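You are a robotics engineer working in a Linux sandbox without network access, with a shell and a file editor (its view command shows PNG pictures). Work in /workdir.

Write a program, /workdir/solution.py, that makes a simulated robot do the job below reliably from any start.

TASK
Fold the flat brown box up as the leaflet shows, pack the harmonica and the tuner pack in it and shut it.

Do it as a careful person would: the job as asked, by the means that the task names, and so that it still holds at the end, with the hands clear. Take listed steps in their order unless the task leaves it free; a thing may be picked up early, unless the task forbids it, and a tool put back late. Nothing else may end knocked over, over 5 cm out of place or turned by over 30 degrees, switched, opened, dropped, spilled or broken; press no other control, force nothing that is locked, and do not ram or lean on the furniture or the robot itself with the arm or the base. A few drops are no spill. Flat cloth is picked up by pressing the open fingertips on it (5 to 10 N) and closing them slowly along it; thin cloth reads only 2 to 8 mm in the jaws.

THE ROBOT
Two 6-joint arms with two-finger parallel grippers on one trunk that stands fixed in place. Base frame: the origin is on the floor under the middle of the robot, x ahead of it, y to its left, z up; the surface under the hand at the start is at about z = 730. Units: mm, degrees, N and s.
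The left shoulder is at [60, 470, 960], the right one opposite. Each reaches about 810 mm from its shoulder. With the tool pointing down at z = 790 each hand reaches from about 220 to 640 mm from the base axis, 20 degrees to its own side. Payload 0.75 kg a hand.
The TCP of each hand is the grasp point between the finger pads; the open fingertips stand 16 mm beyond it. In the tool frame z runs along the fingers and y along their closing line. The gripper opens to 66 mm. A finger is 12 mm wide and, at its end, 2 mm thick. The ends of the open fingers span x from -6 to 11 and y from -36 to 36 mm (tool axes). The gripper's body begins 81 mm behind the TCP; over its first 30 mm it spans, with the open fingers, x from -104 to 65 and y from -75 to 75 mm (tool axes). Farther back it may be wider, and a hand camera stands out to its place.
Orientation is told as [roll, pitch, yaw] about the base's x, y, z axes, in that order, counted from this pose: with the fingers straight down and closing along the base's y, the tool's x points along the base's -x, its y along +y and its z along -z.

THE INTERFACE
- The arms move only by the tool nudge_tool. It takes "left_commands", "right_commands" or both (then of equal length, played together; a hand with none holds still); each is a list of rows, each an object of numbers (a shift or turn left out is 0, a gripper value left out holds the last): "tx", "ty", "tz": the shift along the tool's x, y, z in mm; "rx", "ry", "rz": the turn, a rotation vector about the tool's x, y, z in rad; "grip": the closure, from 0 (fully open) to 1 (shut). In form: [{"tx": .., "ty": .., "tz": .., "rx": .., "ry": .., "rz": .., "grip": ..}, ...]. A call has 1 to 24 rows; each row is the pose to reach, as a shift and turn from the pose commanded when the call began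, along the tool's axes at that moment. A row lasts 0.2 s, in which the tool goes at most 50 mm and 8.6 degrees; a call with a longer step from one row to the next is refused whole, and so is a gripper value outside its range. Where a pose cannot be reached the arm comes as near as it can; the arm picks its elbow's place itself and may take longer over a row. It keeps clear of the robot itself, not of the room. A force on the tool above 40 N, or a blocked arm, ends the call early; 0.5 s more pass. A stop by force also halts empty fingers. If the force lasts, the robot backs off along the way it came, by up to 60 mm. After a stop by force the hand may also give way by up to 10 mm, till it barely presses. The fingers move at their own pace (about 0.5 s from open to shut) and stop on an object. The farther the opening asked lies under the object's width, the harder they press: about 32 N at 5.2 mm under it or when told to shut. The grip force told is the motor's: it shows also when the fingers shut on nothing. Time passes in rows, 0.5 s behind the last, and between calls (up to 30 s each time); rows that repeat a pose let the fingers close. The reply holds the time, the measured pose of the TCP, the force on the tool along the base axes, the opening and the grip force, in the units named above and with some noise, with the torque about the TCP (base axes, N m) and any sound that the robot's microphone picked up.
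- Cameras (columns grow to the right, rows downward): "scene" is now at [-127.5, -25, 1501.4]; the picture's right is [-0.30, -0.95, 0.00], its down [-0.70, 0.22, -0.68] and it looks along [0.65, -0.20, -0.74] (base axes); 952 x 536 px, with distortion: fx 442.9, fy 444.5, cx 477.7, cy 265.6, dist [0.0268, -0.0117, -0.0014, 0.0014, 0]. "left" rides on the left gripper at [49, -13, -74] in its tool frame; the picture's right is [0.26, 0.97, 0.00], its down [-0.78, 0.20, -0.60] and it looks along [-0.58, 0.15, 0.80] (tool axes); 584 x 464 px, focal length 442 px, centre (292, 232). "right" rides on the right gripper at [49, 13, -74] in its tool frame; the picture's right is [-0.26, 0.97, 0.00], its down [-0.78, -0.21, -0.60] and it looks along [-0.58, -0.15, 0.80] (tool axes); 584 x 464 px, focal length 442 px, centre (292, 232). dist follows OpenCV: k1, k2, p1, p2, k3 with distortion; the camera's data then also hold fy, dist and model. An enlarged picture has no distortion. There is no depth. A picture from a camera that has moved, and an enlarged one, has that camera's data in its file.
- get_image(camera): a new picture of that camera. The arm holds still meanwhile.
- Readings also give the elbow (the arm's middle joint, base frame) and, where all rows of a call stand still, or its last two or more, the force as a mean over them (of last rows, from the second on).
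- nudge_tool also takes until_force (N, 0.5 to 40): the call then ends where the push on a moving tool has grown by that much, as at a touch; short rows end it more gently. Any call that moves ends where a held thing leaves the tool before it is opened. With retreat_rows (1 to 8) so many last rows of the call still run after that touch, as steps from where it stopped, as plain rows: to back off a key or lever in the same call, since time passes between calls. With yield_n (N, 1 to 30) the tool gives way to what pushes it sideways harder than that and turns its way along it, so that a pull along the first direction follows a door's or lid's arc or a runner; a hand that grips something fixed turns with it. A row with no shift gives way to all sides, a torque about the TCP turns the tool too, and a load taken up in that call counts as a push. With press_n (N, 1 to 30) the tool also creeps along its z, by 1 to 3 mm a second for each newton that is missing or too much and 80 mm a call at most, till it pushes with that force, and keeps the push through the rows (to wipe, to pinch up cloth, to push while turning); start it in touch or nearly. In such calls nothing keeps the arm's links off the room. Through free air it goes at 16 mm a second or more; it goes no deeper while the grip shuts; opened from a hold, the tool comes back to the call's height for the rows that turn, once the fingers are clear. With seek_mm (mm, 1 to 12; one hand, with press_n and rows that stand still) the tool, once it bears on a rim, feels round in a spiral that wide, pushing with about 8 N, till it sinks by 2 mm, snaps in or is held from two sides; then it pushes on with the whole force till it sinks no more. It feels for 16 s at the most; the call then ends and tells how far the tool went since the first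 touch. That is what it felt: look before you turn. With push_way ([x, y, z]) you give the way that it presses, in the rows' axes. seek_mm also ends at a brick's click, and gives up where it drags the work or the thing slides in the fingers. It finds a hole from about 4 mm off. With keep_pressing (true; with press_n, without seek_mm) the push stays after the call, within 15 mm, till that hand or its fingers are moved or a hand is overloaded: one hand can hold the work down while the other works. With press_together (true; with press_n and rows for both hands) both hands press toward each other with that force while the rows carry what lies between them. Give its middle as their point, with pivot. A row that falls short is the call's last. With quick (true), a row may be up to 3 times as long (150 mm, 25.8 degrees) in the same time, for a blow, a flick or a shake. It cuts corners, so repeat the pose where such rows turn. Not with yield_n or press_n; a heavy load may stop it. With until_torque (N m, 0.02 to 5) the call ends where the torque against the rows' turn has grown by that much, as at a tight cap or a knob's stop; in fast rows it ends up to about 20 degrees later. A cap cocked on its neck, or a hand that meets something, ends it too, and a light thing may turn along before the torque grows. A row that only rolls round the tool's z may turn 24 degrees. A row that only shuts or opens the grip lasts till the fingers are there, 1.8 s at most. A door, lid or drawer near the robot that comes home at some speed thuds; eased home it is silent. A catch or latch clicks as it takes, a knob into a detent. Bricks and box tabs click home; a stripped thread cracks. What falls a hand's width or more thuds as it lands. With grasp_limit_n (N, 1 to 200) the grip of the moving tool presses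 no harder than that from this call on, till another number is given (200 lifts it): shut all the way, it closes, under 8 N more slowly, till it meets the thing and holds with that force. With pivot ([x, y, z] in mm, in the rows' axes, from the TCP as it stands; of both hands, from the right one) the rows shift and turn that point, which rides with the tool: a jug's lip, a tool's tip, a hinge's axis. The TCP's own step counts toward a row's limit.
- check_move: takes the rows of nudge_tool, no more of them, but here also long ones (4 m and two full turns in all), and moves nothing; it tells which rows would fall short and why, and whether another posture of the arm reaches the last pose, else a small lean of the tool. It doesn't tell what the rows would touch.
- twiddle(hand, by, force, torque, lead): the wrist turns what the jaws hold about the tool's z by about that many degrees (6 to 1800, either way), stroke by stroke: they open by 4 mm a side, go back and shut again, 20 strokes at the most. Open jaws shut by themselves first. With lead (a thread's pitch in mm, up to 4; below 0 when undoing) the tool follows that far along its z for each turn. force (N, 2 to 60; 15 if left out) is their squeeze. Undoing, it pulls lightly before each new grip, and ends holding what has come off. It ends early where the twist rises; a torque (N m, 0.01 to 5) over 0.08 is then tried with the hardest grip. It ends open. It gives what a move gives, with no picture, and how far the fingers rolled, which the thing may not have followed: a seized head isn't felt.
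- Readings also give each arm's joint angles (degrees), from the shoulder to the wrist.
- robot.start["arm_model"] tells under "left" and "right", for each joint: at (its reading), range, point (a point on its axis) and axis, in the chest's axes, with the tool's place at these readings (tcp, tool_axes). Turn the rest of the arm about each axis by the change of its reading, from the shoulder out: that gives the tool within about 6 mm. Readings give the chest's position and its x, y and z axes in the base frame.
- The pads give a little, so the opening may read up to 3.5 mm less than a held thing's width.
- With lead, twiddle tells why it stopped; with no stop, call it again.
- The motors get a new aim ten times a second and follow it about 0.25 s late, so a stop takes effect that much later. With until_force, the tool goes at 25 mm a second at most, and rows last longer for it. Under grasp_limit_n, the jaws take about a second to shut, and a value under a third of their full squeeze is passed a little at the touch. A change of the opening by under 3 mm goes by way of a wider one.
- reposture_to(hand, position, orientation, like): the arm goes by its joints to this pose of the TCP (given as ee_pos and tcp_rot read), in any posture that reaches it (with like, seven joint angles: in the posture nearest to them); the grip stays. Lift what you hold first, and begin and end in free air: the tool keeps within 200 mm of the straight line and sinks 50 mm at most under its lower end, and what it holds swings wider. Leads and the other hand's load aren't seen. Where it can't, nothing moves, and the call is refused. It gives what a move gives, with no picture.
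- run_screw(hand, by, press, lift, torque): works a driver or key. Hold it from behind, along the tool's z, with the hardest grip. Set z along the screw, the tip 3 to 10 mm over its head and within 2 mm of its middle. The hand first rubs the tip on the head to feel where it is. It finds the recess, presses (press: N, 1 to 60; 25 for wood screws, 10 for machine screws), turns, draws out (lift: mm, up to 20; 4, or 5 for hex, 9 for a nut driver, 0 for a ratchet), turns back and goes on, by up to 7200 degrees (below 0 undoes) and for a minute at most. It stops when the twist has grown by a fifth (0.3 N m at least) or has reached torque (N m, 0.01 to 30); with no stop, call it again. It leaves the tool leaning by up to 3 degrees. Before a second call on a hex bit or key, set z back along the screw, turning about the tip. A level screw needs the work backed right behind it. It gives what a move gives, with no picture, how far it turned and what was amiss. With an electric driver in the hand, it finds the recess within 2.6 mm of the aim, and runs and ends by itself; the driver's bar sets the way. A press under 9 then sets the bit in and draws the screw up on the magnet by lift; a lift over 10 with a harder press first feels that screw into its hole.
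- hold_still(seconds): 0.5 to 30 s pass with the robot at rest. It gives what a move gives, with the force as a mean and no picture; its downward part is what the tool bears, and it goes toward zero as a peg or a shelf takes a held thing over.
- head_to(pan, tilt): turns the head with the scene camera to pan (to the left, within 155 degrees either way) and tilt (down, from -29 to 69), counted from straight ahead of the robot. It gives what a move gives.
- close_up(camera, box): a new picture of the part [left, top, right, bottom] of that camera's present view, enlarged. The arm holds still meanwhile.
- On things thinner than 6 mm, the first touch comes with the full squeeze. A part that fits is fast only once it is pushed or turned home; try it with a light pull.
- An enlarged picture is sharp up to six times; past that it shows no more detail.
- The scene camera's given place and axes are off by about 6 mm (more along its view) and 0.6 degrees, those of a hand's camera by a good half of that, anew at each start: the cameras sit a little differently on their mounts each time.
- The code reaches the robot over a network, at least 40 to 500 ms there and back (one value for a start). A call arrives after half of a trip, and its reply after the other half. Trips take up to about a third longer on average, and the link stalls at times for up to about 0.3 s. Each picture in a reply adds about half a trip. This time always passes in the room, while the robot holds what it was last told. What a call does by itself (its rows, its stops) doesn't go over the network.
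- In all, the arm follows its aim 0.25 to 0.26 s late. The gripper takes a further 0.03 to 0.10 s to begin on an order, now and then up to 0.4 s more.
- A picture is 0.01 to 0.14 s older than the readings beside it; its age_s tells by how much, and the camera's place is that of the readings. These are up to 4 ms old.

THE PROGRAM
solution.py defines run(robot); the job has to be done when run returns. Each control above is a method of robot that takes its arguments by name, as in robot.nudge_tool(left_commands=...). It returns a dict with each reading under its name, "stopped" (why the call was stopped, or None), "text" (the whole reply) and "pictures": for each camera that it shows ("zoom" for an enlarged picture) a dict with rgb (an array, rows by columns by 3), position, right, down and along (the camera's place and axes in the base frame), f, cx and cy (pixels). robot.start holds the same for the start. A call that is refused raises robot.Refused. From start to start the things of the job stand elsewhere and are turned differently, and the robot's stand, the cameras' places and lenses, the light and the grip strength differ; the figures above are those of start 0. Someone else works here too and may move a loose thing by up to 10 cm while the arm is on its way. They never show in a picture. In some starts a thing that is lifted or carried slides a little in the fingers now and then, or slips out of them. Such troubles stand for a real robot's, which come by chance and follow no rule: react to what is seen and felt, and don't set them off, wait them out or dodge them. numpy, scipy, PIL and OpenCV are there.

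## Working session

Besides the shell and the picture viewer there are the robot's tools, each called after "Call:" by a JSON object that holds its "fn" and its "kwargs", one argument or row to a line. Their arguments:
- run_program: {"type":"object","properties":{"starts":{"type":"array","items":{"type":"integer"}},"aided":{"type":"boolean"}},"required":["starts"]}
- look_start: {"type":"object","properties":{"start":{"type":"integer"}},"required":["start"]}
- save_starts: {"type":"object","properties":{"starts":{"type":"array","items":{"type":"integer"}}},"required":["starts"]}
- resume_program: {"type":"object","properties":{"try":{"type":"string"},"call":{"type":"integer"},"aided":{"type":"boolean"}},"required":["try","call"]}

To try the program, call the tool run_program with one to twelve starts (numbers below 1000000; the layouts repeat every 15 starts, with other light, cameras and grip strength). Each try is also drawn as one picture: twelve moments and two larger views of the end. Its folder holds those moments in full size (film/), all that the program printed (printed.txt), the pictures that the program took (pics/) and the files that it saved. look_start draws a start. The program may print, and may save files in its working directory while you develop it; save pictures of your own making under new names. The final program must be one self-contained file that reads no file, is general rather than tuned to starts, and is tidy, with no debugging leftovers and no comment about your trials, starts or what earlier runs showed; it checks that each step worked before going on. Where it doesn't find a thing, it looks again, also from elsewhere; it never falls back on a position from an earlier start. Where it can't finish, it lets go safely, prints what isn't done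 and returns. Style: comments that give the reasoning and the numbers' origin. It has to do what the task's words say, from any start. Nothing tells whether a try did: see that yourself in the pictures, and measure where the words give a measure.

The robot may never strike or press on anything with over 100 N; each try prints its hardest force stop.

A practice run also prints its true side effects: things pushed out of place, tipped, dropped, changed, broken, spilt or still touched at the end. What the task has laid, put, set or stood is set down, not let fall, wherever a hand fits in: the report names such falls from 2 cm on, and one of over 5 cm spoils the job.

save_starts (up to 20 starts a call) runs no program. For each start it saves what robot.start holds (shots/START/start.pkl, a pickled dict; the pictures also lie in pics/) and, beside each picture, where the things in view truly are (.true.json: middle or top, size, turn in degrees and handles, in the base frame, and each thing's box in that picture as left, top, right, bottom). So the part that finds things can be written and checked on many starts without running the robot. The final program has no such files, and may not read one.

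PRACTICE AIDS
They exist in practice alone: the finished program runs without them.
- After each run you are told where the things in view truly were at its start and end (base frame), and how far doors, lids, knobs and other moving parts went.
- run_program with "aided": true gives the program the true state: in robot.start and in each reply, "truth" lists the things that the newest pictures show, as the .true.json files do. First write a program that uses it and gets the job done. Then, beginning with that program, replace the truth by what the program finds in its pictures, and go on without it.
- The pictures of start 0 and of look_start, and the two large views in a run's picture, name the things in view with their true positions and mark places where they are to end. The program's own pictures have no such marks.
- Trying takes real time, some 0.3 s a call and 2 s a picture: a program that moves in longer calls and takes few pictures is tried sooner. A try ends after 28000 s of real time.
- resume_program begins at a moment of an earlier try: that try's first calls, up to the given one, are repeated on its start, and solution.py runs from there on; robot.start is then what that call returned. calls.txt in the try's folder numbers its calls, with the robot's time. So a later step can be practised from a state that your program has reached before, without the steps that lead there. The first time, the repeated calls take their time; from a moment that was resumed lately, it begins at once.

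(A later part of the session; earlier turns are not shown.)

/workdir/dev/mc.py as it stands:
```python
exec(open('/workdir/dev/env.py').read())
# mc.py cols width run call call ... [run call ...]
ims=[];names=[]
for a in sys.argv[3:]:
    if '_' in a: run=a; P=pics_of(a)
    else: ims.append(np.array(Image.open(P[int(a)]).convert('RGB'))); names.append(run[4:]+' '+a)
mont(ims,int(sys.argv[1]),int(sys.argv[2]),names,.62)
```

```bash
cd /workdir; grep -h "^ *[0-9]* look" runs/052_start22/log.txt | sed -n 9,13p | cut -c1-170; grep -A12 "== 19" runs/052_start23/log.txt | cut -c1-150; grep -A45 "== 1 " runs/052_start28/log.txt | cut -c1-100 | awk 'NR<28 || /short/'; python3 dev/mc.py 3 520 052_start25 55 103 052_start26 87 052_start28 82 052_start29 128 052_start23 205
```

```text
 95 look 0.84 moved [0.3 0.8] err [-0.1 -0.6  0.1]  | front 90, top 80, inner 99, side- 91, fear+ 90, side+ 89 
 106 look 0.87 moved [-2.7  0.9] err [ 0.2 -0.7 -0. ] bear+=22 | bear+ 21, top 84, inner 97, side+ 91 
 110 look 0.84 moved [ 0.1 -0. ] err [ 0.1 -0.8  0. ] bear+=22 |  
 121 look 0.91 moved [-2.2 -0.7] err [ 0.9 -0.5  0.1] bear+=87 | bear+ 88 
 129 look 0.88 moved [2.  2.6] err [ 0.8 -0.9  0.1] bear-=88 | bear- 89 
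== 19 shut the lid: call 189 t 431
   skim [-0.7 36.   1.3]
   skim [-0.8 28.5 -0.3]
   skim [-0.9 22.1  0.1]
   skim [-1.3 14.8  0.3]
   skim [-3.4 11.8  0.3]
   skim [-2.5  7.7  0.2]
   skim [-2.7  4.1  0.3]
   skim [-2.3 -0.1  0.3]
 205 look 0.70 moved [ 0.6 -0.4] err [ 0.   0.4 -0.5] lid=66 flap=39 | lid 61, flap 12, bear+ 90, back 90, bear- 90 | WRONG lid 66/61 flap 39/12
Trouble: the flap is caught on the front wall
  209 trouble: L[-15 54 65] e[-4 -13  7] F[1 0 3] g0 R[-1 -64 41] e[0 -5 -8] F[-3 -4 4] g58 | [-3.   5.4 -0. ] 0 lid 87, flap 20
 212 look 0.61 moved [ 0.1 -3.9] err [  0.3 -36.1  -0.2] back=95 lid=85 | lid 49, flap 14, bear+ 88, back 51, bear- 88 | WRONG lid 85/49 back 95/51
== 1 slide it to the board's edge: call 20 t 27
goal -65
 22 look 0.90 moved [0.2 0.1] err [ 0.2  0.1 -0. ]  |  
   skim [-88.4  -0.7   1.3] [-88.5  -0.7   1.3]
   skim [-82.8   3.1   0.2] [-81.6  -2.4  -1.1]
   skim [-77.3   2.4   0.3] [-75.4  -2.   -0.5]
   skim [-71.1   3.2  -1.1] [-68.8  -2.7  -0.2]
   skim [-65.9   2.9  -0.5] [-63.3  -1.6  -1.1]
   skim [-61.5   2.8  -0.4] [-57.6  -1.8  -1.2]
   skim [-56.9   3.   -0.7] [-51.8  -1.2   0. ]
   skim [-52.2   2.6  -0.9] [-46.9  -1.9   0.4]
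   skim [-48.4   2.5  -0.8] [-41.6  -1.2  -0.7]
   skim [-45.3   2.5  -0.7] [-36.9  -1.5  -0.6]
   skim [-42.5   2.6  -0.7] [-32.2  -1.6  -0.5]
   skim [-40.7   2.2  -0.9] [-27.1  -1.1  -0. ]
   skim [-39.5   2.2  -0.9] [-22.6  -0.5   0. ]
   skim [-38.6   2.4  -0.9] [-18.8  -0.4  -0.1]
   skim [-38.2   2.6  -1. ] [-14.4  -0.1  -0. ]
   skim [-38.2   2.4  -0.5] [-11.    0.1  -1.2]
   skim [-38.3   2.8  -0.2] [-7.8 -0.1 -0.2]
   skim [-38.1   2.8  -0. ] [-5.4 -0.  -0.4]
   skim [-38.    2.7  -0.1] [-2.9  0.7 -0.4]
   skim [-37.7   3.5  -0.3] [0.5 0.3 0.4]
   skim [-37.6   3.6  -0.4] [ 0.8 -0.4  0.3]
   skim [-37.7   3.4   0. ] [ 0.9 -0.5  0.2]
   skim [-37.6   3.4  -0.1] [ 1.  -0.6  0.2]
   skim [-37.6   3.4  -0.1] [ 1.1 -0.7  0.1]
short [-36.2   1.6]
short [ 6.3 -5.9]
```

View /workdir/pics/m.png

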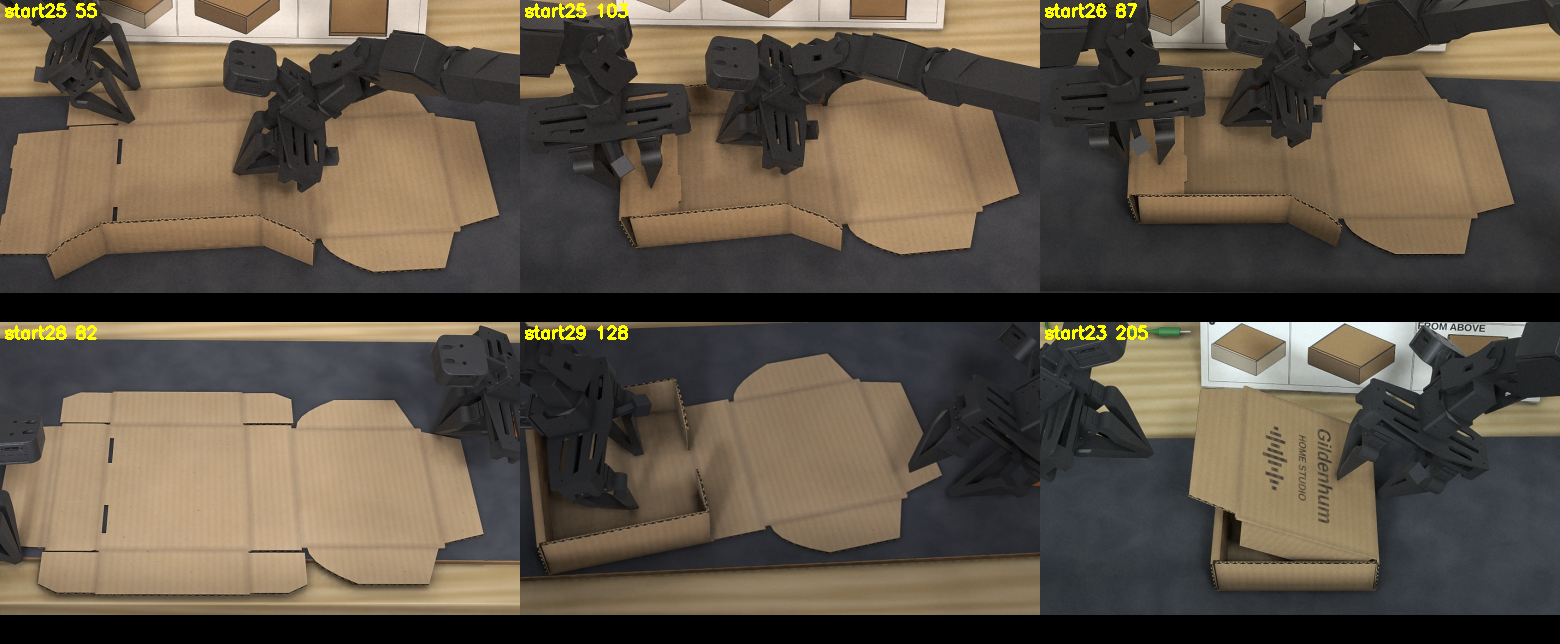

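```bash
cd /workdir; ls; ls src dev runs | head -150; wc -l src/*.py dev/*.py
```

```text
dev
pics
runs
shots
solution.py
src
src_old
start0
dev:
ba0.py
brief.py
build.sh
cal.py
col.py
crop.py
devkit.py
dry.py
dryall.sh
drymain.py
drysum.py
e1.py
e2.py
e3.py
e4.py
e5.py
ed.py
env.py
fine.py
fing.py
fing2.py
fitcal.py
fitmodel.py
head.py
kin.py
last.py
lib0.py
lib1.py
main.py
main_keep.py
mc.py
mont.py
s1.py
s2.py
setup0.py
t1.py
t2.py
t3.py
u.py
val.py
vis.py
vw.py

runs:
002_start0
003_start0
004_start0
004_start4
005_start0
006_start0
007_start0
008_start0
009_start0
010_start0
011_start0
012_start0
013_start0
014_start0
015_start0
016_start0
017_start0
018_start0
019_start0
020_start0
021_start0
022_start0
023_start0
024_start0
025_start0
026_start0
027_start0
028_start0
029_start0
030_start0
031_start0
032_start0
033_start0
034_start0
035_start0
036_start0
037_start0
037_start5
037_start9
038_start0
038_start10
038_start13
038_start5
039_start0
039_start21
039_start37
040_start15
040_start20
040_start22
040_start25
041_start20
041_start25
042_start20
042_start25
043_start20
043_start25
044_start16
044_start17
044_start18
044_start19
044_start20
044_start21
045_start18
046_start18
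047_start18
048_start18
049_start20
050_start20
051_start16
052_start22
052_start23
052_start24
052_start25
052_start26
052_start27
052_start28
052_start29

src:
a_kin.py
b_motion.py
c_box.py
d_eyes.py
e_job.py
f_run.py
   105 src/a_kin.py
   148 src/b_motion.py
   125 src/c_box.py
   404 src/d_eyes.py
   825 src/e_job.py
    11 src/f_run.py
    44 dev/ba0.py
    14 dev/brief.py
    23 dev/cal.py
    15 dev/col.py
    10 dev/crop.py
   104 dev/devkit.py
   137 dev/dry.py
     7 dev/drymain.py
    12 dev/drysum.py
    21 dev/e1.py
    24 dev/e2.py
    30 dev/e3.py
    45 dev/e4.py
    19 dev/e5.py
    10 dev/ed.py
    41 dev/env.py
    18 dev/fine.py
    17 dev/fing.py
    26 dev/fing2.py
    14 dev/fitcal.py
    46 dev/fitmodel.py
    45 dev/head.py
    22 dev/kin.py
     5 dev/last.py
    57 dev/lib0.py
    94 dev/lib1.py
     1 dev/main.py
    20 dev/main_keep.py
     7 dev/mc.py
    11 dev/mont.py
    22 dev/s1.py
    16 dev/s2.py
     4 dev/setup0.py
    12 dev/t1.py
     5 dev/t2.py
    25 dev/t3.py
    18 dev/u.py
    23 dev/val.py
    62 dev/vis.py
    16 dev/vw.py
  2760 total
```

```bash
cd /workdir; cat src/a_kin.py src/b_motion.py
```

```text
import re
from functools import partial

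import cv2
import numpy as np
from scipy.ndimage import gaussian_filter1d, map_coordinates
from scipy.optimize import least_squares
from scipy.spatial.transform import Rotation

# --------------------------------------------------------------------------- arms

HANDS = {"left": 1, "right": -1}            # the sign of each shoulder's y
X, Y, Z = np.eye(3)
DOWN = np.diag([-1.0, 1.0, -1.0])           # tool axes at roll = pitch = yaw = 0
FLANGE = np.array([[0, 0, 1.0], [0, 1, 0], [-1, 0, 0]])
# Link lengths as in robot.start["arm_model"].
UPPER_ARM, FOREARM, HAND = np.array([60.0, 0, 300]), 300.0, 199.8
TIP = np.array([3.6, 0, 16.5])              # middle between the fingertips, tool frame
OPEN = 66.0
REACH = 575.0       # shoulder to wrist; at 585 the shoulder joint is at its stop
PLATE = 180, 830    # x and z of the front edge of the plate that the arms stand on
# Corners of the rail, the camera and the bracket that stand out from a gripper, tool frame.
BODY = np.array([(x, y, z) for x in (-20, 20) for y in (-76, 76) for z in (-72, -100)]
                + [(65, y, -71) for y in (-26, 26)] + [(-110, y, -93) for y in (-22, 22)])


class Trouble(Exception):
    """A step cannot go on as planned."""


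def turn(axis, degrees):
    return cv2.Rodrigues(np.radians(degrees) * np.asarray(axis, float))[0]


def rotvec(R):
    return Rotation.from_matrix(R).as_rotvec()


def spin(i, radians):
    """Rotation about coordinate axis i; much quicker than the general form."""
    c, s, j, k = np.cos(radians), np.sin(radians), (i + 1) % 3, (i + 2) % 3
    R = np.eye(3)
    R[j, j], R[k, k], R[k, j], R[j, k] = c, c, s, -s
    return R


def shoulder(hand):
    return np.array([60.1, 470.0 * HANDS[hand] - 0.1, 960.0])


def forward(hand, q):
    """TCP position and axes at joint angles q, with a point on and the axis of each joint."""
    s, q = -HANDS[hand], np.radians(q)
    p, R, points, axes = shoulder(hand), np.eye(3), [], []
    chain = ((2, s, q[0], 0 * X), (1, 1, q[1], UPPER_ARM), (1, 1, q[2] - np.pi / 2, FOREARM * X),
             (0, s, q[3], 0 * X), (1, 1, q[4], 0 * X), (0, s, q[5], HAND * X))
    for i, sign, angle, link in chain:
        points.append(p)
        axes.append(R[:, i] * sign)
        R = R @ spin(i, angle * sign)
        p = p + R @ link
    return p, R @ FLANGE, np.array(points), np.array(axes)


def inverse(hand, p, R):
    """Joint angles for a TCP pose (elbow up, wrist bent down), or None out of reach."""
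    s, w = -HANDS[hand], p - HAND * R[:, 2] - shoulder(hand)
    waist, d, upper = np.arctan2(w[1], w[0]), np.linalg.norm(w), np.linalg.norm(UPPER_ARM)
    if d >= upper + FOREARM:
        return None
    up = np.arctan2(np.hypot(w[0], w[1]), w[2]) - np.arccos((upper**2 + d**2 - FOREARM**2) / (2 * upper * d))
    bend = np.pi - np.arccos((upper**2 + FOREARM**2 - d**2) / (2 * upper * FOREARM))
    lift = up - np.arctan2(UPPER_ARM[0], UPPER_ARM[2])
    M = (spin(2, waist) @ spin(1, up + bend - np.pi / 2)).T @ R @ FLANGE.T
    return np.degrees([s * waist, lift, up + bend - lift, s * np.arctan2(M[1, 0], -M[2, 0]),
                       np.arccos(np.clip(M[0, 0], -1, 1)), s * np.arctan2(M[0, 1], M[0, 2])])


def aim(fingers, closing):
    """Tool axes with the fingers along one direction and the closing line nearest another."""
    z = np.asarray(fingers, float) / np.linalg.norm(fingers)
    y = np.asarray(closing, float) - z * (z @ closing)
    y /= np.linalg.norm(y)
    return np.stack([np.cross(y, z), y, z], 1)


def leaning(hand, tilt, closing=None):
    """Fingers down, tilted along y away from the hand's shoulder. By default they close
    along x, with the bulky camera bracket on the upper side."""
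    s, t = HANDS[hand], np.radians(tilt)
    return aim([0, -s * np.sin(t), -np.cos(t)], s * X if closing is None else closing)


def spatula(hand, tilt, yaw=0.0):
    """Leaning with one finger under the other: the lower one (its tool y has the sign of
    HANDS[hand]) is a ramp that slides under a panel. The camera bracket points away from
    the robot; the other way round the wrist's roll would be at its stop."""
    s, t = HANDS[hand], np.radians(tilt)
    return turn(Z, s * yaw) @ leaning(hand, tilt, np.array([0, np.cos(t), -s * np.sin(t)]))


def read_pose(reply, hand):
    R = Rotation.from_euler("xyz", reply[hand + "_tcp_rot"], degrees=True).as_matrix() @ DOWN
    return np.array(reply[hand + "_ee_pos"], float), R

# Each joint acts as a spring behind a band of dry friction. Both were measured from the
# readings: how far a joint trails its order when moving, and how it yields to a push.
TRAIL = np.array([0.08, 0.85, 0.25, 0.18, 0.15, 0.18])      # degrees
STIFFNESS = np.array([1.2, 4.8, 3.7, 1.2, 1.8, 0.3])        # N m per degree
FAST, SLOW = 40.0, 10.0                                     # mm per row of 0.2 s


class Way:
    """A waypoint: fingertip place and tool axes in the base frame, the opening (None keeps
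    it), the force the tool is to exert there, the pace to it and rows to rest there."""

    def __init__(self, p, R, gap=None, force=(0, 0, 0), pace=FAST, rest=0):
        self.p, self.R, self.force = np.array(p, float), R, np.array(force, float)
        self.gap, self.pace, self.rest = gap, pace, rest


class Arm:
    """Turns true fingertip poses into orders for one soft, miscalibrated arm."""

    def __init__(self, hand, reply):
        self.hand = hand
        self.offset = np.zeros(6)       # true joint angles minus read ones
        self.height = 0.0               # how far the fingertips are above where those put them
        self.sag = np.zeros(6)          # what the order has to lead the reading by, at rest
        self.heading = np.zeros(6)      # which side of its friction band each joint is on
        self.gap = OPEN
        self.adopt(reply)

    def adopt(self, reply):
        """Take the measured pose as the ordered one, as the robot does after a stop."""
        self.order = read_pose(reply, self.hand)
        self.q = inverse(self.hand, *self.order)
        self.force = np.zeros(3)

    def tip(self, q=None):
        p, R = forward(self.hand, (self.q if q is None else q) + self.offset)[:2]
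        return p + R @ TIP + self.height * Z, R

    def solve(self, p, R):
        """The readings of the joints at which the fingertips truly have this pose."""
        q = inverse(self.hand, p - R @ TIP - self.height * Z, R)
        if q is None:
            raise Trouble("a place is out of the %s hand's reach" % self.hand)
        return q - self.offset

    def plan(self, ways):
        """One (joints, opening, force) for each row along the waypoints."""
        rows, (p, R), force, gap, ways = [], self.tip(), self.force, self.gap, list(ways)
        while ways:
            w = ways.pop(0)
            ends = np.array([self.solve(p, R), self.solve(w.p, w.R)])
            if np.ptp(ends[:, 5]) > 110:        # the shortest turn may lead over the wrist's stop
                ways[:0] = [Way((p + w.p) / 2, self.tip(ends.mean(0))[1], pace=w.pace), w]
                continue
            spun, to_gap = rotvec(R.T @ w.R), gap if w.gap is None else w.gap
            n = int(np.ceil(max(1, np.linalg.norm(w.p - p) / w.pace, np.degrees(np.linalg.norm(spun)) / 7.5,
                                np.linalg.norm(w.force - force) / 6) - 1e-6))
            rows += [(self.solve(p + (w.p - p) * f, R @ Rotation.from_rotvec(spun * f).as_matrix()),
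                      gap + (to_gap - gap) * f, force + (w.force - force) * f)
                     for f in list(np.arange(1, n + 1) / n) + [1.0] * w.rest]
            p, R, force, gap = w.p, w.R, w.force, to_gap
        return rows

    def advance(self, q, gap, force):
        """The order that brings the joints to q while the fingertip exerts the force."""
        self.heading = np.clip(self.heading + (q - self.q) / 0.1, -1, 1)
        self.q, self.gap, self.force = q, gap, force
        p, R, points, axes = forward(self.hand, q)
        torque = np.cross(axes, p + R @ TIP - points) @ force / 1000
        return forward(self.hand, q + self.sag + TRAIL * self.heading + torque / STIFFNESS)[:2] + (gap,)


class Rig:
    """The robot with both arms."""

    def __init__(self, robot):
        self.robot, self.reading, self.sounds = robot, robot.start, ""
        self.arms = {hand: Arm(hand, robot.start) for hand in HANDS}

    def call(self, name, **arguments):
        reply = getattr(self.robot, name)(**arguments)
        if "left_ee_pos" in reply:
            self.reading = reply
        self.sounds += " ".join(line for line in reply["text"].split("\n") if "heard" in line)
        return reply

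    def joints(self, hand):
        return inverse(hand, *read_pose(self.reading, hand))

    def tip(self, hand):
        """Where the fingertips truly are."""
        return self.arms[hand].tip(self.joints(hand))

    def gap(self, hand):
        return self.reading[hand + "_finger_gap"]

    def move(self, settle=False, carrying=False, **ways):
        """Play the waypoints given for each hand together. With settle the hands end in
        free air, and what they fall short by there is added to later orders."""
        plans = {hand: self.arms[hand].plan(w) for hand, w in ways.items()}
        rows = [{hand: self.arms[hand].advance(*plan[min(i, len(plan) - 1)]) for hand, plan in plans.items()}
                for i in range(max(map(len, plans.values())))]
        while rows:
            rows = self.divided(rows)
            stop = self.send(rows[:24])
            if not stop:
                rows = rows[24:]
                continue
            # The robot takes card that slides between the open fingers for a lost load.
            row = re.search(r"row (\d+).*held thing left", stop)
            if row and not carrying:
                rows = rows[int(row.group(1)) - (len(rows) > 1 and int(row.group(1)) > 1):]
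                continue
            for hand in plans:
                self.arms[hand].adopt(self.reading)
            raise Trouble(stop)
        if settle:
            for hand in plans:
                arm = self.arms[hand]
                arm.sag = arm.sag + 0.8 * (arm.q - self.joints(hand))

    def divided(self, rows):
        """The rows with steps put in where one would exceed the 50 mm or 8.6 degrees allowed."""
        last, out = {hand: self.arms[hand].order for hand in rows[0]}, []
        for new in rows:
            shift = {hand: new[hand][0] - last[hand][0] for hand in new}
            spun = {hand: rotvec(last[hand][1].T @ new[hand][1]) for hand in new}
            n = 1 + int(max(max(np.linalg.norm(shift[hand]) / 49, np.degrees(np.linalg.norm(spun[hand])) / 8.4)
                            for hand in new))
            out += [{hand: (last[hand][0] + shift[hand] * f,
                            last[hand][1] @ Rotation.from_rotvec(spun[hand] * f).as_matrix(), new[hand][2])
                     for hand in new} for f in np.arange(1, n + 1) / n]
            last = new
        return out

    def send(self, rows):
        """One call of the robot; returns why it was stopped, if it was."""
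        commands = {}
        for hand in rows[0]:
            p0, R0 = self.arms[hand].order
            commands[hand + "_commands"] = [
                dict(zip(("tx", "ty", "tz", "rx", "ry", "rz", "grip"),
                         map(float, np.r_[R0.T @ (p - p0), rotvec(R0.T @ R), np.clip(1 - gap / OPEN, 0, 1)])))
                for p, R, gap in (row[hand] for row in rows)]
        reply = self.call("nudge_tool", **commands)
        for hand in rows[0]:
            self.arms[hand].order = read_pose(reply, hand) if reply["stopped"] else rows[-1][hand][:2]
        return reply["stopped"]
```

```bash
cd /workdir; cat src/c_box.py src/d_eyes.py | head -c 29500
```

```text
# ---------------------------------------------------------------------------- the box
# The box frame has its origin under the middle of the floor, y towards the front wall and
# z up. All sizes were measured in pictures of the flat blank.

BOARD_TOP, BOARD_WIDTH, CARD = 738.0, 330.0, 3.0


def mirrored(half):
    return half + [(-x, y) for x, y in half[::-1]]


def make_panels():
    """name: (parent, outward direction, distance of the crease from the middle, flat outline)"""
    panels = {
        "floor": (None, None, 0, mirrored([(86.5, -81.5), (86.5, 81.5)])),
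        "front": ("floor", Y, 81.5, mirrored([(86.5, 81.5), (87.8, 85), (87.8, 134.5)])),
        "top": ("front", Y, 134.5, mirrored([(83.8, 134.5), (83.8, 141.2)])),
        "inner": ("top", Y, 141.2, mirrored([(83.8, 141.2), (81, 192), (65.5, 192), (63.8, 195),
                                             (32, 195), (30.3, 192)])),
        "back": ("floor", -Y, 81.5, mirrored([(86.4, -134.7), (86.4, -81.5)])),
        "lid": ("back", -Y, 134.7, mirrored([(82.3, -287.7), (82.3, -134.7)])),
        "flap": ("lid", -Y, 287.7, mirrored([(66, -332.3), (77, -287.7)])),
    }
    ear = [(89.6, 78.3), (137.6, 78.3), (137.6, 118), (127.5, 137.8), (89.6, 137.8)]
    wing = [(82.3, -281), (127, -263.8), (127, -190.3), (118, -173), (109, -160), (100, -150),
            (90.7, -143), (82.3, -141)]
    for s in (1, -1):
        for name, parent, outward, crease, outline in (
                ("side", "floor", s * X, 86.5, [(86.5, -78.3), (139.3, -78.3), (139.3, 78.3), (86.5, 78.3)]),
                ("front ear", ("side", s), Y, 78.3, ear),
                ("back ear", ("side", s), -Y, 78.3, [(x, -y) for x, y in ear[::-1]]),
                ("wing", "lid", s * X, 82.3, wing)):
            panels[name, s] = (parent, outward, crease, [(s * x, y) for x, y in outline[::s]])
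    return panels


PANELS = make_panels()


def inside(outline, points):
    """Which of the points lie within the outline."""
    a = np.array(outline, float)
    b = np.roll(a, -1, 0)
    x, y = points[:, :1], points[:, 1:2]
    crosses = (a[:, 1] > y) != (b[:, 1] > y)
    at = a[:, 0] + (y - a[:, 1]) * (b[:, 0] - a[:, 0]) / np.where(crosses, b[:, 1] - a[:, 1], 1)
    return (crosses & (x < at)).sum(1) % 2 == 1


def finger(which, gap):
    """Points on the last 48 mm of a finger (which: the sign of its tool y), from TIP.
    It tapers on all four sides, as measured in pictures."""
    depth, across = (a.ravel() for a in np.meshgrid(np.arange(0, 48.1, 0.5), np.linspace(0, 1, 5)))
    x = (-5.1 - 0.376 * depth) * (1 - across) + (5.1 + 0.298 * depth) * across
    return np.concatenate([np.stack([x, which * (gap / 2 + y), -depth], 1)
                           for y in (0.107 * depth, 1.8 + 0.46 * depth)])


class Box:
    """Where the box lies and how far each crease is folded."""

    def __init__(self, x, y, yaw):
        self.put(x, y, yaw)
        self.angles = dict.fromkeys(PANELS, 0.0)
        self.folded = None, None

    def put(self, x, y, yaw):
        self.p, self.yaw, self.R = np.array([x, y, BOARD_TOP]), yaw, turn(Z, yaw)

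    def fold(self, name, angles=()):
        """Rotation and shift that take a panel from the flat blank into the box frame."""
        parent, outward, crease, _ = PANELS[name]
        if parent is None:
            return np.eye(3), np.zeros(3)
        R0, p0 = self.fold(parent, angles)
        R = turn(np.cross(outward, Z), dict(angles).get(name, self.angles[name]))
        hinge = outward * crease + Z * CARD / 2
        return R0 @ R, p0 + R0 @ (hinge - R @ hinge)

    def folds(self):
        """The rotations and the shifts of all panels."""
        key = tuple(self.angles.values())
        if self.folded[0] != key:
            self.folded = key, [np.array(a) for a in zip(*map(self.fold, PANELS))]
        return self.folded[1]

    def corners(self, angles=()):
        """The corners of all panels in the base frame."""
        placed = [(np.array(PANELS[name][3]), *self.fold(name, angles)) for name in PANELS]
        return self.p + np.concatenate([outline @ R[:, :2].T + p for outline, R, p in placed]) @ self.R.T

    def way(self, p, R, gap=None, force=(0, 0, 0), **how):
        """A waypoint given in the box frame."""
        return Way(self.p + self.R @ np.asarray(p, float), self.R @ R, gap, self.R @ np.asarray(force, float), **how)


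def touching(name, placed, spot, R, gap, which):
    """TIP's place at which a finger, its tip over a spot of the flat blank, just touches the
    outer face of that panel, placed as given. A finger that slants meets the panel's edge
    before its tip meets the face, which this takes into account. which = 0 is both fingers."""
    Rp, pp = placed
    local = Rp.T @ R
    tip = np.array([*spot, 0.0]) - local @ (Y * which * gap / 2)
    points = tip + np.concatenate([finger(w, gap) for w in ([which] if which else [1, -1])]) @ local.T
    over = inside(PANELS[name][3], points)
    return pp + Rp @ (tip - Z * (points[over, 2].max() if over.any() else 0))


def hooking(name, placed, depth, R, gap, which):
    """TIP's place, in the cross-section square to a panel's crease, at which a finger that
    comes from outside meets the panel with its tip that far below the free edge."""
    (Rp, pp), (_, outward, crease, outline) = placed, PANELS[name]
    end = max(np.array(outline) @ outward[:2])
    section = [outward * end + Z * z for z in np.arange(0, CARD + 0.1, 0.5)]
    section = pp + np.array(section + [outward * r for r in np.arange(crease, end, 0.5)]) @ Rp.T
    points = finger(which, gap) @ R.T
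    z = section[0, 2] - depth - points[:, 2].min()
    level = np.abs(section[:, 2:] - z - points[:, 2]) < 0.5
    return outward * ((section @ outward)[:, None] - points @ outward)[level].max() + Z * z


def lowest(R, gap):
    """How far the fingers reach below TIP."""
    return -min((finger(w, gap) @ R.T)[:, 2].min() for w in (1, -1))


# ---------------------------------------------------------------------------- seeing

FLUTE = 8.5         # pitch of the corrugation, which shows as dashes on edges cut across it
# Place and axes of each hand's camera in the tool frame.
MOUNTS = {"left": (np.array([48.6, -12.7, -74.5]), aim([-0.577, 0.153, 0.802], [-0.776, 0.205, -0.597])),
          "right": (np.array([48.5, 12.8, -73.8]), aim([-0.577, -0.153, 0.802], [-0.776, -0.205, -0.597]))}


def unit(vectors):
    return vectors / (np.linalg.norm(vectors, axis=-1, keepdims=True) + 1e-9)


def dot(a, b):
    return (a * b).sum(-1)


def bulk(hand, q, gap):
    """Balls (x, y, z, radius) that together hold an arm."""
    p, R, joints, _ = forward(hand, q)
    tool = np.array([(2, w * (gap / 2 + 0.25 * d), 16 - d, 7 + 0.3 * d) for w in (1, -1) for d in range(0, 80, 10)]
                    + [(0, y, -70, 27) for y in range(-60, 61, 30)] + [(0, 0, z, 42) for z in (-110, -150, -190)]
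                    + [(54, -13 * HANDS[hand], -68, 24), (-82, 0, -98, 38), (-42, 0, -100, 26)])
    links = np.concatenate([np.linspace(joints[1], joints[2], 8), np.linspace(joints[2], joints[4], 8)])
    return np.r_[np.c_[p + tool[:, :3] @ R.T, tool[:, 3]], np.c_[links, np.full(len(links), 40)]]


class View:
    """A picture without distortion, and where it was taken from."""

    def __init__(self, camera, picture, arms, board):
        self.camera, self.arms, self.board = camera, arms, board
        self.rgb = picture["rgb"].astype(np.float32)
        self.focus = np.array([picture["f"], picture.get("fy", picture["f"])])
        self.centre = np.array([picture["cx"], picture["cy"]]) - 0.5
        u, _, v = np.linalg.svd(np.stack([picture[k] for k in ("right", "down", "along")], 1))
        self.given = self.pose = np.array(picture["position"], float), u @ v
        # Brown card stands out from the grey board and arms in any light.
        card = cv2.GaussianBlur(self.rgb[..., 0] - 0.5 * self.rgb[..., 2], (0, 0), 0.7)
        self.card = card / np.percentile(card, 90)

    def pixels(self, points):
        local = (points - self.pose[0]) @ self.pose[1]
        return self.centre + self.focus * local[..., :2] / np.maximum(local[..., 2:], 1)

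    def scale(self, point):
        """Pixels to the millimetre at a point."""
        return self.focus[0] / np.linalg.norm(point - self.pose[0])

    def shows(self, points):
        """Which points are in the picture, with neither an arm nor their plate before them."""
        eye, uv = self.pose[0], self.pixels(points)
        rays, balls = points - eye, self.arms[:, :3] - eye
        along = np.minimum(unit(rays) @ balls.T, np.linalg.norm(rays, axis=1)[:, None])
        hidden = (dot(balls, balls) - along * (2 * unit(rays) @ balls.T - along) < self.arms[:, 3] ** 2) & (along > 45)
        plate = eye[0] + rays[:, 0] * (PLATE[1] - eye[2]) / rays[:, 2] < PLATE[0] + 4
        return ~hidden.any(1) & ~plate & ((uv > 3) & (uv < np.array(self.card.shape[::-1]) - 4)).all(1)

    def on_black(self, points):
        """Which points have the board behind them, rather than the table, which is as light as card."""
        if self.board is None:
            return True
        rays = points - self.pose[0]
        behind = points + rays * (BOARD_TOP - points[:, 2:]) / rays[:, 2:]
        return np.abs((behind - self.board.p) @ self.board.R[:, 0]) < BOARD_WIDTH / 2 - 5

    def at(self, pixels, image):
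        """Values at pixels; NaN outside the picture."""
        return map_coordinates(image, [pixels[..., 1], pixels[..., 0]], order=1, cval=np.nan)

    def project(self, points, extents, outward):
        """Pieces of edge as they lie in the picture: middles, extents and outward normals."""
        uv = self.pixels(points)
        along = self.pixels(points + extents / 2) - self.pixels(points - extents / 2)
        normal = unit(along[:, ::-1] * [1, -1])
        return uv, along, normal * np.sign(dot(self.pixels(points + outward) - uv, normal))[:, None]

    def likeness(self, uv, along, normal, fluted, reach, blur):
        """How much each piece looks like its kind of edge, at offsets along its normal. A rim
        is a drop from card to something dark; a fluted edge is a band that flickers."""
        offsets = np.arange(-reach - 4 * blur, reach + 4 * blur + 0.1, 0.5)
        patch = self.at(uv[:, None, None] + offsets[:, None, None] * normal[:, None, None]
                        + (np.arange(12)[:, None] - 5.5) / 8 * along[:, None, None], self.card)

        def smooth(profile, times=1, order=0):
            return gaussian_filter1d(profile, 2 * blur * times, axis=1, order=order, truncate=3 / times ** 0.5)

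        flicker = np.abs(patch[..., 4:] - patch[..., :-4]).mean(2)
        value = np.where(fluted[:, None], 4 * (smooth(flicker) - smooth(flicker, 3)),
                         -5 * blur * smooth(patch.mean(2), order=1)) / (smooth(patch.mean(2)) + 0.1)
        keep = np.abs(offsets) <= reach
        return offsets[keep], np.nan_to_num(value[:, keep])

    def find(self, uv, along, normal, fluted, reach, blur=1.2):
        """The pixels at which the pieces are found, and which of them are."""
        offsets, value = self.likeness(uv, along, normal, fluted, reach, blur)
        best = np.argmax(np.minimum(value, 0.5 + 0.2 * value) * (1 - 0.4 * (offsets / reach) ** 2), 1)
        k = np.clip(best, 1, len(offsets) - 2)
        a, b, c = (value[np.arange(len(k)), k + i] for i in (-1, 0, 1))
        shift = offsets[k] + 0.25 * np.clip((a - c) / np.minimum(a - 2 * b + c, -1e-6), -2, 2)
        return uv + shift[:, None] * normal, (b > 0.24) & (k == best)

    def best_of(self, uv, normal, blur):
        """Which of many placings (rows of uv) of rims with these normals fits best."""
        level = cv2.GaussianBlur(np.clip(self.card, 0, 0.7), (0, 0), blur)
        slope = np.pad(np.stack(np.gradient(level)[::-1], -1) * blur, ((1, 1), (1, 1), (0, 0)))
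        u, v = (np.clip(uv[..., i] + 1.5, 0, slope.shape[1 - i] - 1).astype(int) for i in (0, 1))
        return np.argmin(np.maximum(dot(slope[v, u], normal), -0.13).sum(-1))


def cut_up(a, b, length):
    """Middles and extents of the pieces of a line that keep clear of its ends."""
    n, step = int(np.linalg.norm(b - a) / length - 0.3), unit(b - a) * length
    return [((a + b) / 2 + (i - (n - 1) / 2) * step, step) for i in range(n)]


def make_pieces():
    """The outlines of the flat panels in pieces: panel, middle, extent, outward normal and
    whether the piece is a crease."""
    pieces = []
    for k, (*_, outline) in enumerate(PANELS.values()):
        corners = np.c_[outline, np.full(len(outline), CARD / 2)]
        for a, b in zip(corners, np.roll(corners, -1, 0)):
            for middle, extent in cut_up(a, b, FLUTE):
                out = np.cross(unit(extent), Z)
                out = -out if inside(outline, middle[None] + out / 2)[0] else out
                crease = any(inside(other, middle[None] + out / 2)[0] for *_, other in PANELS.values())
                pieces.append((k, middle, extent, out, crease))
    return map(np.array, zip(*pieces))


class Outline:
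    """The pieces of the box's edges that a view shows."""

    PANEL, MIDDLE, EXTENT, OUT, CREASE = make_pieces()

    def __init__(self, box, view, names=PANELS, flutes=True, whole=False):
        R, p = box.folds()
        eye = box.R.T @ (view.pose[0] - box.p)
        eyes = np.einsum("kji,kj->ki", R, eye - p)         # the eye as each flat panel sees it
        mine = np.isin(self.PANEL, [k for k, name in enumerate(PANELS) if name in names])
        panel, middle, extent, out, crease = (a[mine] for a in (self.PANEL, self.MIDDLE, self.EXTENT, self.OUT, self.CREASE))
        ray = unit(eyes[panel] - middle)
        side = unit(np.cross(extent, ray))
        side *= np.sign(dot(side, out) + 1e-9)[:, None]
        facing = (np.abs(out[:, 0]) > 0.5) & ~crease & (dot(ray, out) > 0)
        fluted = facing & (dot(ray, out) > 0.64) & flutes
        middle = middle + side * CARD / 2 * np.where(crease, 1, np.abs(side[:, 2]) * ~facing)[:, None]

        def covered(points, beyond):
            """Whether the ray to each point meets a panel before it, or that far beyond."""
            points, hit = np.einsum("kij,kj->ki", R[panel], points) + p[panel], False
            for k, (*_, outline) in enumerate(PANELS.values()):
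                local = (points - p[k]) @ R[k]
                back = unit(eyes[k] - local)
                t = (CARD / 2 - local[:, 2]) / np.where(np.abs(back[:, 2]) > 1e-6, back[:, 2], 1e-6)
                hit = hit | (t > -beyond) & (panel != k) & inside(outline, local + t[:, None] * back)
            return hit

        rim = ~covered(middle + 2 * side, 500) & ~covered(middle + 5 * side, 500)
        keep = ~covered(middle, -4) & (fluted | rim) & (np.abs(dot(unit(extent), ray)) < 0.9)
        if not whole:
            points = box.p + (np.einsum("kij,kj->ki", R[panel], middle) + p[panel]) @ box.R.T
            keep &= view.shows(points) & (facing | view.on_black(points))
        self.panel, self.fluted = panel[keep], fluted[keep]
        self.flat = middle[keep], extent[keep], side[keep]

    def pieces(self, box):
        """Middles, extents and outward normals in the base frame."""
        R, p = box.folds()
        middle, extent, side = (np.einsum("kij,kj->ki", (box.R @ R)[self.panel], a) for a in self.flat)
        return middle + p[self.panel] @ box.R.T + box.p, extent, side


def solve(misses, x, prior, spread, scale):
    """Parameters near a prior that make the misses (pixels) small; those far above the scale
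    count little, as they come from other things' edges."""
    def costs(x):
        miss = misses(x)
        return np.r_[np.sign(miss) * scale * np.sqrt(np.log1p((miss / scale) ** 2)), (x - prior) / spread]
    return least_squares(costs, x, x_scale=spread, max_nfev=12).x


def moved(pose, error):
    """A pose shifted (mm) and turned (degrees) in its own axes."""
    return pose[0] + pose[1] @ error[:3], pose[1] @ turn(error[3:], 1)


def finger_rims():
    """Pieces of the open fingers' ends and near edges as a hand's camera sees them (tool
    frame, measured in pictures). Here the dark side is the inner one."""
    pieces = []
    for w in (1, -1):
        corner = TIP + [4.8, w * 33.1, -0.6]
        for line, inward in ((-8.4 * X, w * Y - Z), (np.array([5.3, w * 8.9, -24]), w * Y - X)):
            pieces += [(*piece, inward) for piece in cut_up(corner, corner + line, np.linalg.norm(line) / 6.5)]
    return [np.array(a) for a in zip(*pieces)]


def grid(*axes):
    return np.stack(np.meshgrid(*axes), -1).reshape(-1, len(axes))


def family(name):
    """A panel and all that hang on it."""
    return [name] + [n for child in PANELS if PANELS[child][0] == name for n in family(child)]


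def best_placing(view, pieces, about, tries):
    """Of many shifts and turns (x, y, degrees) of rims, the one that fits best."""
    points, normal = pieces[0], view.project(*pieces)[2]
    arm, angle = (points - about) * [1, 1, 0], np.radians(tries[:, 2:])[..., None]
    placed = points + arm * (np.cos(angle) - 1) + np.cross(Z, arm) * np.sin(angle) + (tries * [1, 1, 0])[:, None]
    return tries[view.best_of(view.pixels(placed), normal, 5 * view.scale(about))]


def search(view, box, shift, spin_by):
    """Put the box where its rims fit best, within a shift (mm) and a turn (degrees)."""
    pieces, steps = [a[::2] for a in Outline(box, view, flutes=False, whole=True).pieces(box)], np.arange(-shift, shift + 1, 8.0)
    dx, dy, by = best_placing(view, pieces, box.p, grid(steps, steps, np.arange(-spin_by, spin_by + 1, 3.0)))
    box.put(box.p[0] + dx, box.p[1] + dy, box.yaw + by)


def fit(view, box, names=PANELS, free=()):
    """Refine the box's pose and the angles of the free creases on the edges of the named
    panels. Returns the share of the pieces of edge that bear that out."""
    def place(x):
        box.put(*x[:3])
        box.angles.update(zip(free, x[3:]))

    def misses(x):
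        place(x)
        return dot(view.pixels(outline.pieces(box)[0]) - found, normal)[seen]

    x = prior = np.array([*box.p[:2], box.yaw, *(box.angles[name] for name in free)])
    spread, scale = np.r_[5, 5, 2.5, [4] * len(free)], view.scale(box.p)
    for reach in (9, 5, 2.5, 2):
        outline = Outline(box, view, names)
        uv, along, normal = view.project(*outline.pieces(box))
        found, seen = view.find(uv, along, normal, outline.fluted, reach * scale, 0.8 * scale)
        x = solve(misses, x, prior, spread, reach * scale / 4)
        place(x)
    return (np.abs(misses(x)) < 0.9 * scale).sum() / (len(seen) + 5)


def scan(view, box, name, low, high):
    """Set a crease to the angle that the box's edges bear out best: those that are found
    count for an angle, those that are missing against it, and fluted ones twice, as nothing
    else looks like them. Where the view cannot tell, the expected angle wins."""
    names, scale, expected = family(name), view.scale(box.p), box.angles[name]
    lever = max(max(np.array(PANELS[n][3]) @ PANELS[name][1][:2]) for n in names) - PANELS[name][2]

    def support(angle):
        box.angles[name] = angle
        outline = Outline(box, view)
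        value = view.likeness(*view.project(*outline.pieces(box)), outline.fluted, 2 * scale, 0.8 * scale)[1].max(1)
        return ((value > 0.24) - 0.45) @ (1 + outline.fluted) - abs(angle - expected) / 30

    box.angles[name] = max(np.arange(low, high, np.degrees(3 / lever)), key=support)


def locate(view, box, scans, locked):
    """Find the box near where it was, and measure the scanned creases. Returns the share of
    its edges that agree."""
    unsure = {panel for name, *_ in scans for panel in family(name)}
    free = [name for name in PANELS if (box.angles[name] or name in unsure) and name not in locked]
    fit(view, box, [name for name in PANELS if name not in unsure], [name for name in free if name not in unsure])
    for name, low, high in scans:
        scan(view, box, name, low, high)
    return fit(view, box, free=[name for name in free if box.angles[name] or name == "lid"])


def find_board(view, box):
    """The board's middle line near the box, from its far edge: a rim of the light table, which
    shows 3 mm within the board's width."""
    def edge(x):
        R = turn(Z, x[1])
        along = np.arange(-440, 290, 12.0)[:, None] * R[:, 1]
        return box.p + (x[0] + BOARD_WIDTH / 2 - 3) * R[:, 0] + along, 0 * along + 12 * R[:, 1], 0 * along - R[:, 0]

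    x = best_placing(view, edge([0, 0]), box.p, grid(np.arange(-110, 111, 4.0), [0], np.arange(-8, 8.1, 1)))[::2]
    for reach in (8, 3):
        uv, along, normal = view.project(*edge(x))
        found, seen = view.find(uv, along, normal, np.zeros(len(uv), bool), reach * view.scale(box.p))
        x = solve(lambda x: dot(view.pixels(edge(x)[0]) - found, normal)[seen], x, x, np.array([20, 5]), reach / 4)
    return Box(*(box.p + x[0] * turn(Z, x[1])[:, 0])[:2], x[1]) if seen.sum() > 20 else None


def find_item(view, name, near=None):
    """An item's x, y and the yaw of its length, or None. At one of many thresholds, a patch
    of its colour has to have the outline of the orange pack, or of the harmonica's cover,
    which is brighter than the board and bluer than wood or card."""
    red, green, blue = np.moveaxis(cv2.GaussianBlur(view.rgb, (0, 0), 1), 2, 0)
    if name == "harmonica":
        colour, corners = blue - 0.6 * red, grid([-42, 42], [-10.5, 10.5], [17, 20])
    else:
        colour, corners = red - 1.2 * green, grid([-35, 35], [-24, 24], [0, 22])
    directions, fits = np.array([turn(Z, a)[:2, 0] for a in range(0, 360, 12)]).T, []
    for threshold in 14 * 1.25 ** np.arange(9):
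        mask = cv2.morphologyEx((colour > threshold).astype(np.uint8), cv2.MORPH_OPEN, np.ones((3, 3)))
        for patch in cv2.findContours(mask, cv2.RETR_LIST, cv2.CHAIN_APPROX_SIMPLE)[0]:
            (*middle, ), sides, _ = cv2.minAreaRect(patch)
            ray = view.pose[1] @ np.r_[(middle - view.centre) / view.focus, 1]
            guess = view.pose[0] + ray * (BOARD_TOP + corners[:, 2].mean() - view.pose[0][2]) / ray[2]
            scale, extent = view.scale(guess), (patch[:, 0] @ directions).max(0)
            if (ray[2] > 0 or cv2.contourArea(patch) < 500 * scale ** 2 or max(sides) > 170 * scale
                    or patch.min() == 0 or (patch == np.array(mask.shape[::-1]) - 1).any()
                    or abs((guess - view.board.p) @ view.board.R[:, 0]) > BOARD_WIDTH / 2 + 70
                    or near is not None and np.linalg.norm(guess[:2] - near[:2]) > 130):
                continue

            def misses(x):
                points = [x[0], x[1], BOARD_TOP] + corners @ turn(Z, x[2]).T
                return ((view.pixels(points) @ directions).max(0) - extent) / scale

            x = min((np.r_[guess[:2], yaw] for yaw in range(0, 180, 15)), key=lambda x: np.abs(misses(x)).mean())
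            x = solve(misses, x, x, np.array([50, 50, 500]), 4)
            fits.append((np.abs(misses(x)).mean(), *x))
    note(view, fits)
    return np.array(min(fits)[1:]) if fits and min(fits)[0] < 1.8 else None


class Eyes:
    """The three cameras and their errors."""

    def __init__(self, rig):
        self.rig, self.board = rig, None
        self.errors = {camera: np.zeros(6) for camera in ("scene", *HANDS)}
        rig.call("head_to", pan=0, tilt=52)
        self.whole = self.view("scene", rig.call("get_image", camera="scene")["pictures"]["scene"])

    def view(self, camera, picture):
        rig = self.rig
        arms = [bulk(hand, rig.joints(hand) + rig.arms[hand].offset, rig.gap(hand)) for hand in HANDS]
        view = View(camera, picture, np.concatenate(arms), self.board)
        if camera in HANDS:     # the camera's given place tells the joints' angles at that moment
            R = view.given[1] @ MOUNTS[camera][1].T
            view.joints = inverse(camera, view.given[0] - R @ MOUNTS[camera][0], R)
        return self.aimed(view)

    def aimed(self, view):
        """The view, with its pose set by the present calibration."""
        pose = view.given
        if view.camera in HANDS:
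            view.tool = p, R = forward(view.camera, view.joints + self.rig.arms[view.camera].offset)[:2]
            pose = p + R @ MOUNTS[view.camera][0], R @ MOUNTS[view.camera][1]
        view.pose = moved(pose, self.errors[view.camera])
        return view

    def scene(self, points, margin):
        """An enlarged picture that shows the points and a margin (mm) round them."""
        uv = self.whole.pixels(np.concatenate([points + margin * (X + Y), points - margin * (X + Y)]))
        size = np.array(self.whole.card.shape[::-1])
        part = np.r_[np.clip(uv.min(0), 0, size - 40), np.clip(uv.max(0), 40, size)].astype(int).tolist()
        return self.view("scene", self.rig.call("close_up", camera="scene", box=part)["pictures"]["zoom"])

    def hand(self, hand):
        return self.view(hand, self.rig.call("get_image", camera=hand)["pictures"][hand])

    def calibrate(self, box, views):
        """The arms' joint offsets, the cameras' errors and the flat blank's pose that explain
        all pictures of it. The fingers in a hand's pictures tie its camera to the tool.
        Returns whether most edges agree in each camera; if not, nothing is changed."""
        rims = finger_rims()

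        def place(x):
            box.put(*x[:3])
            self.errors["scene"] = x[3:9]
            for hand, (offset, error) in zip(HANDS, x[9:].reshape(2, 2, 6)):
                self.rig.arms[hand].offset, self.errors[hand] = offset, error
            for view in views:
                self.aimed(view)

        def in_base(view, on_hand, pieces):
            p, R = view.tool if on_hand else (box.p, box.R)
            return p + pieces[0] @ R.T, pieces[1] @ R.T, pieces[2] @ R.T

        def misses(x, cameras=self.errors):
            place(x)
            return np.concatenate([dot(view.pixels(in_base(view, on_hand, pieces)[0]) - found, normal)[seen]
                                   for view, on_hand, pieces, normal, found, seen in matches if view.camera in cameras])

        # The spreads are the errors that the robot's description owns up to.
        x = prior = np.r_[box.p[:2], box.yaw, np.zeros(30)]
        spread = np.r_[20, 20, 2, 6, 6, 9, [0.6] * 3, ([1.2] * 6 + [3.5] * 3 + [0.35] * 3) * 2]
        shifts = np.arange(-72, 73, 6)
        for step, reach in enumerate((12, 8, 4, 2.5)):
            place(x)
            matches = []
            for view in views:
                blank = Outline(box, view, flutes=False, whole=view.camera in HANDS).flat
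                for on_hand, pieces in [(False, blank)] + [(True, rims)] * (view.camera in HANDS):
                    uv, along, normal = view.project(*in_base(view, on_hand, pieces))
                    if step == 0 and view.camera in HANDS:
                        tries = grid(shifts / 2, shifts / 2, [0]) if on_hand else grid(shifts, shifts, np.radians([-5, -2.5, 0, 2.5, 5]))
                        placed = uv + tries[:, None, :2] + tries[:, 2:, None] * (uv - view.centre)[:, ::-1] * [-1, 1]
                        uv = placed[view.best_of(placed, normal, 5)]
                    matches.append((view, on_hand, pieces, normal, *view.find(uv, along, normal, np.zeros(len(uv), bool), reach)))
            x = solve(misses, x, prior, spread, reach / 4)
        agreed = min(np.mean(np.abs(misses(x, [camera])) < 1.5) for camera in self.errors)
        say("agreed %.2f" % agreed)
        place(x if agreed > 0.7 else prior)
        return agreed > 0.7
```

```bash
cd /workdir; cat src/c_box.py src/d_eyes.py | tail -c +29501
```

```text
(no output)
```

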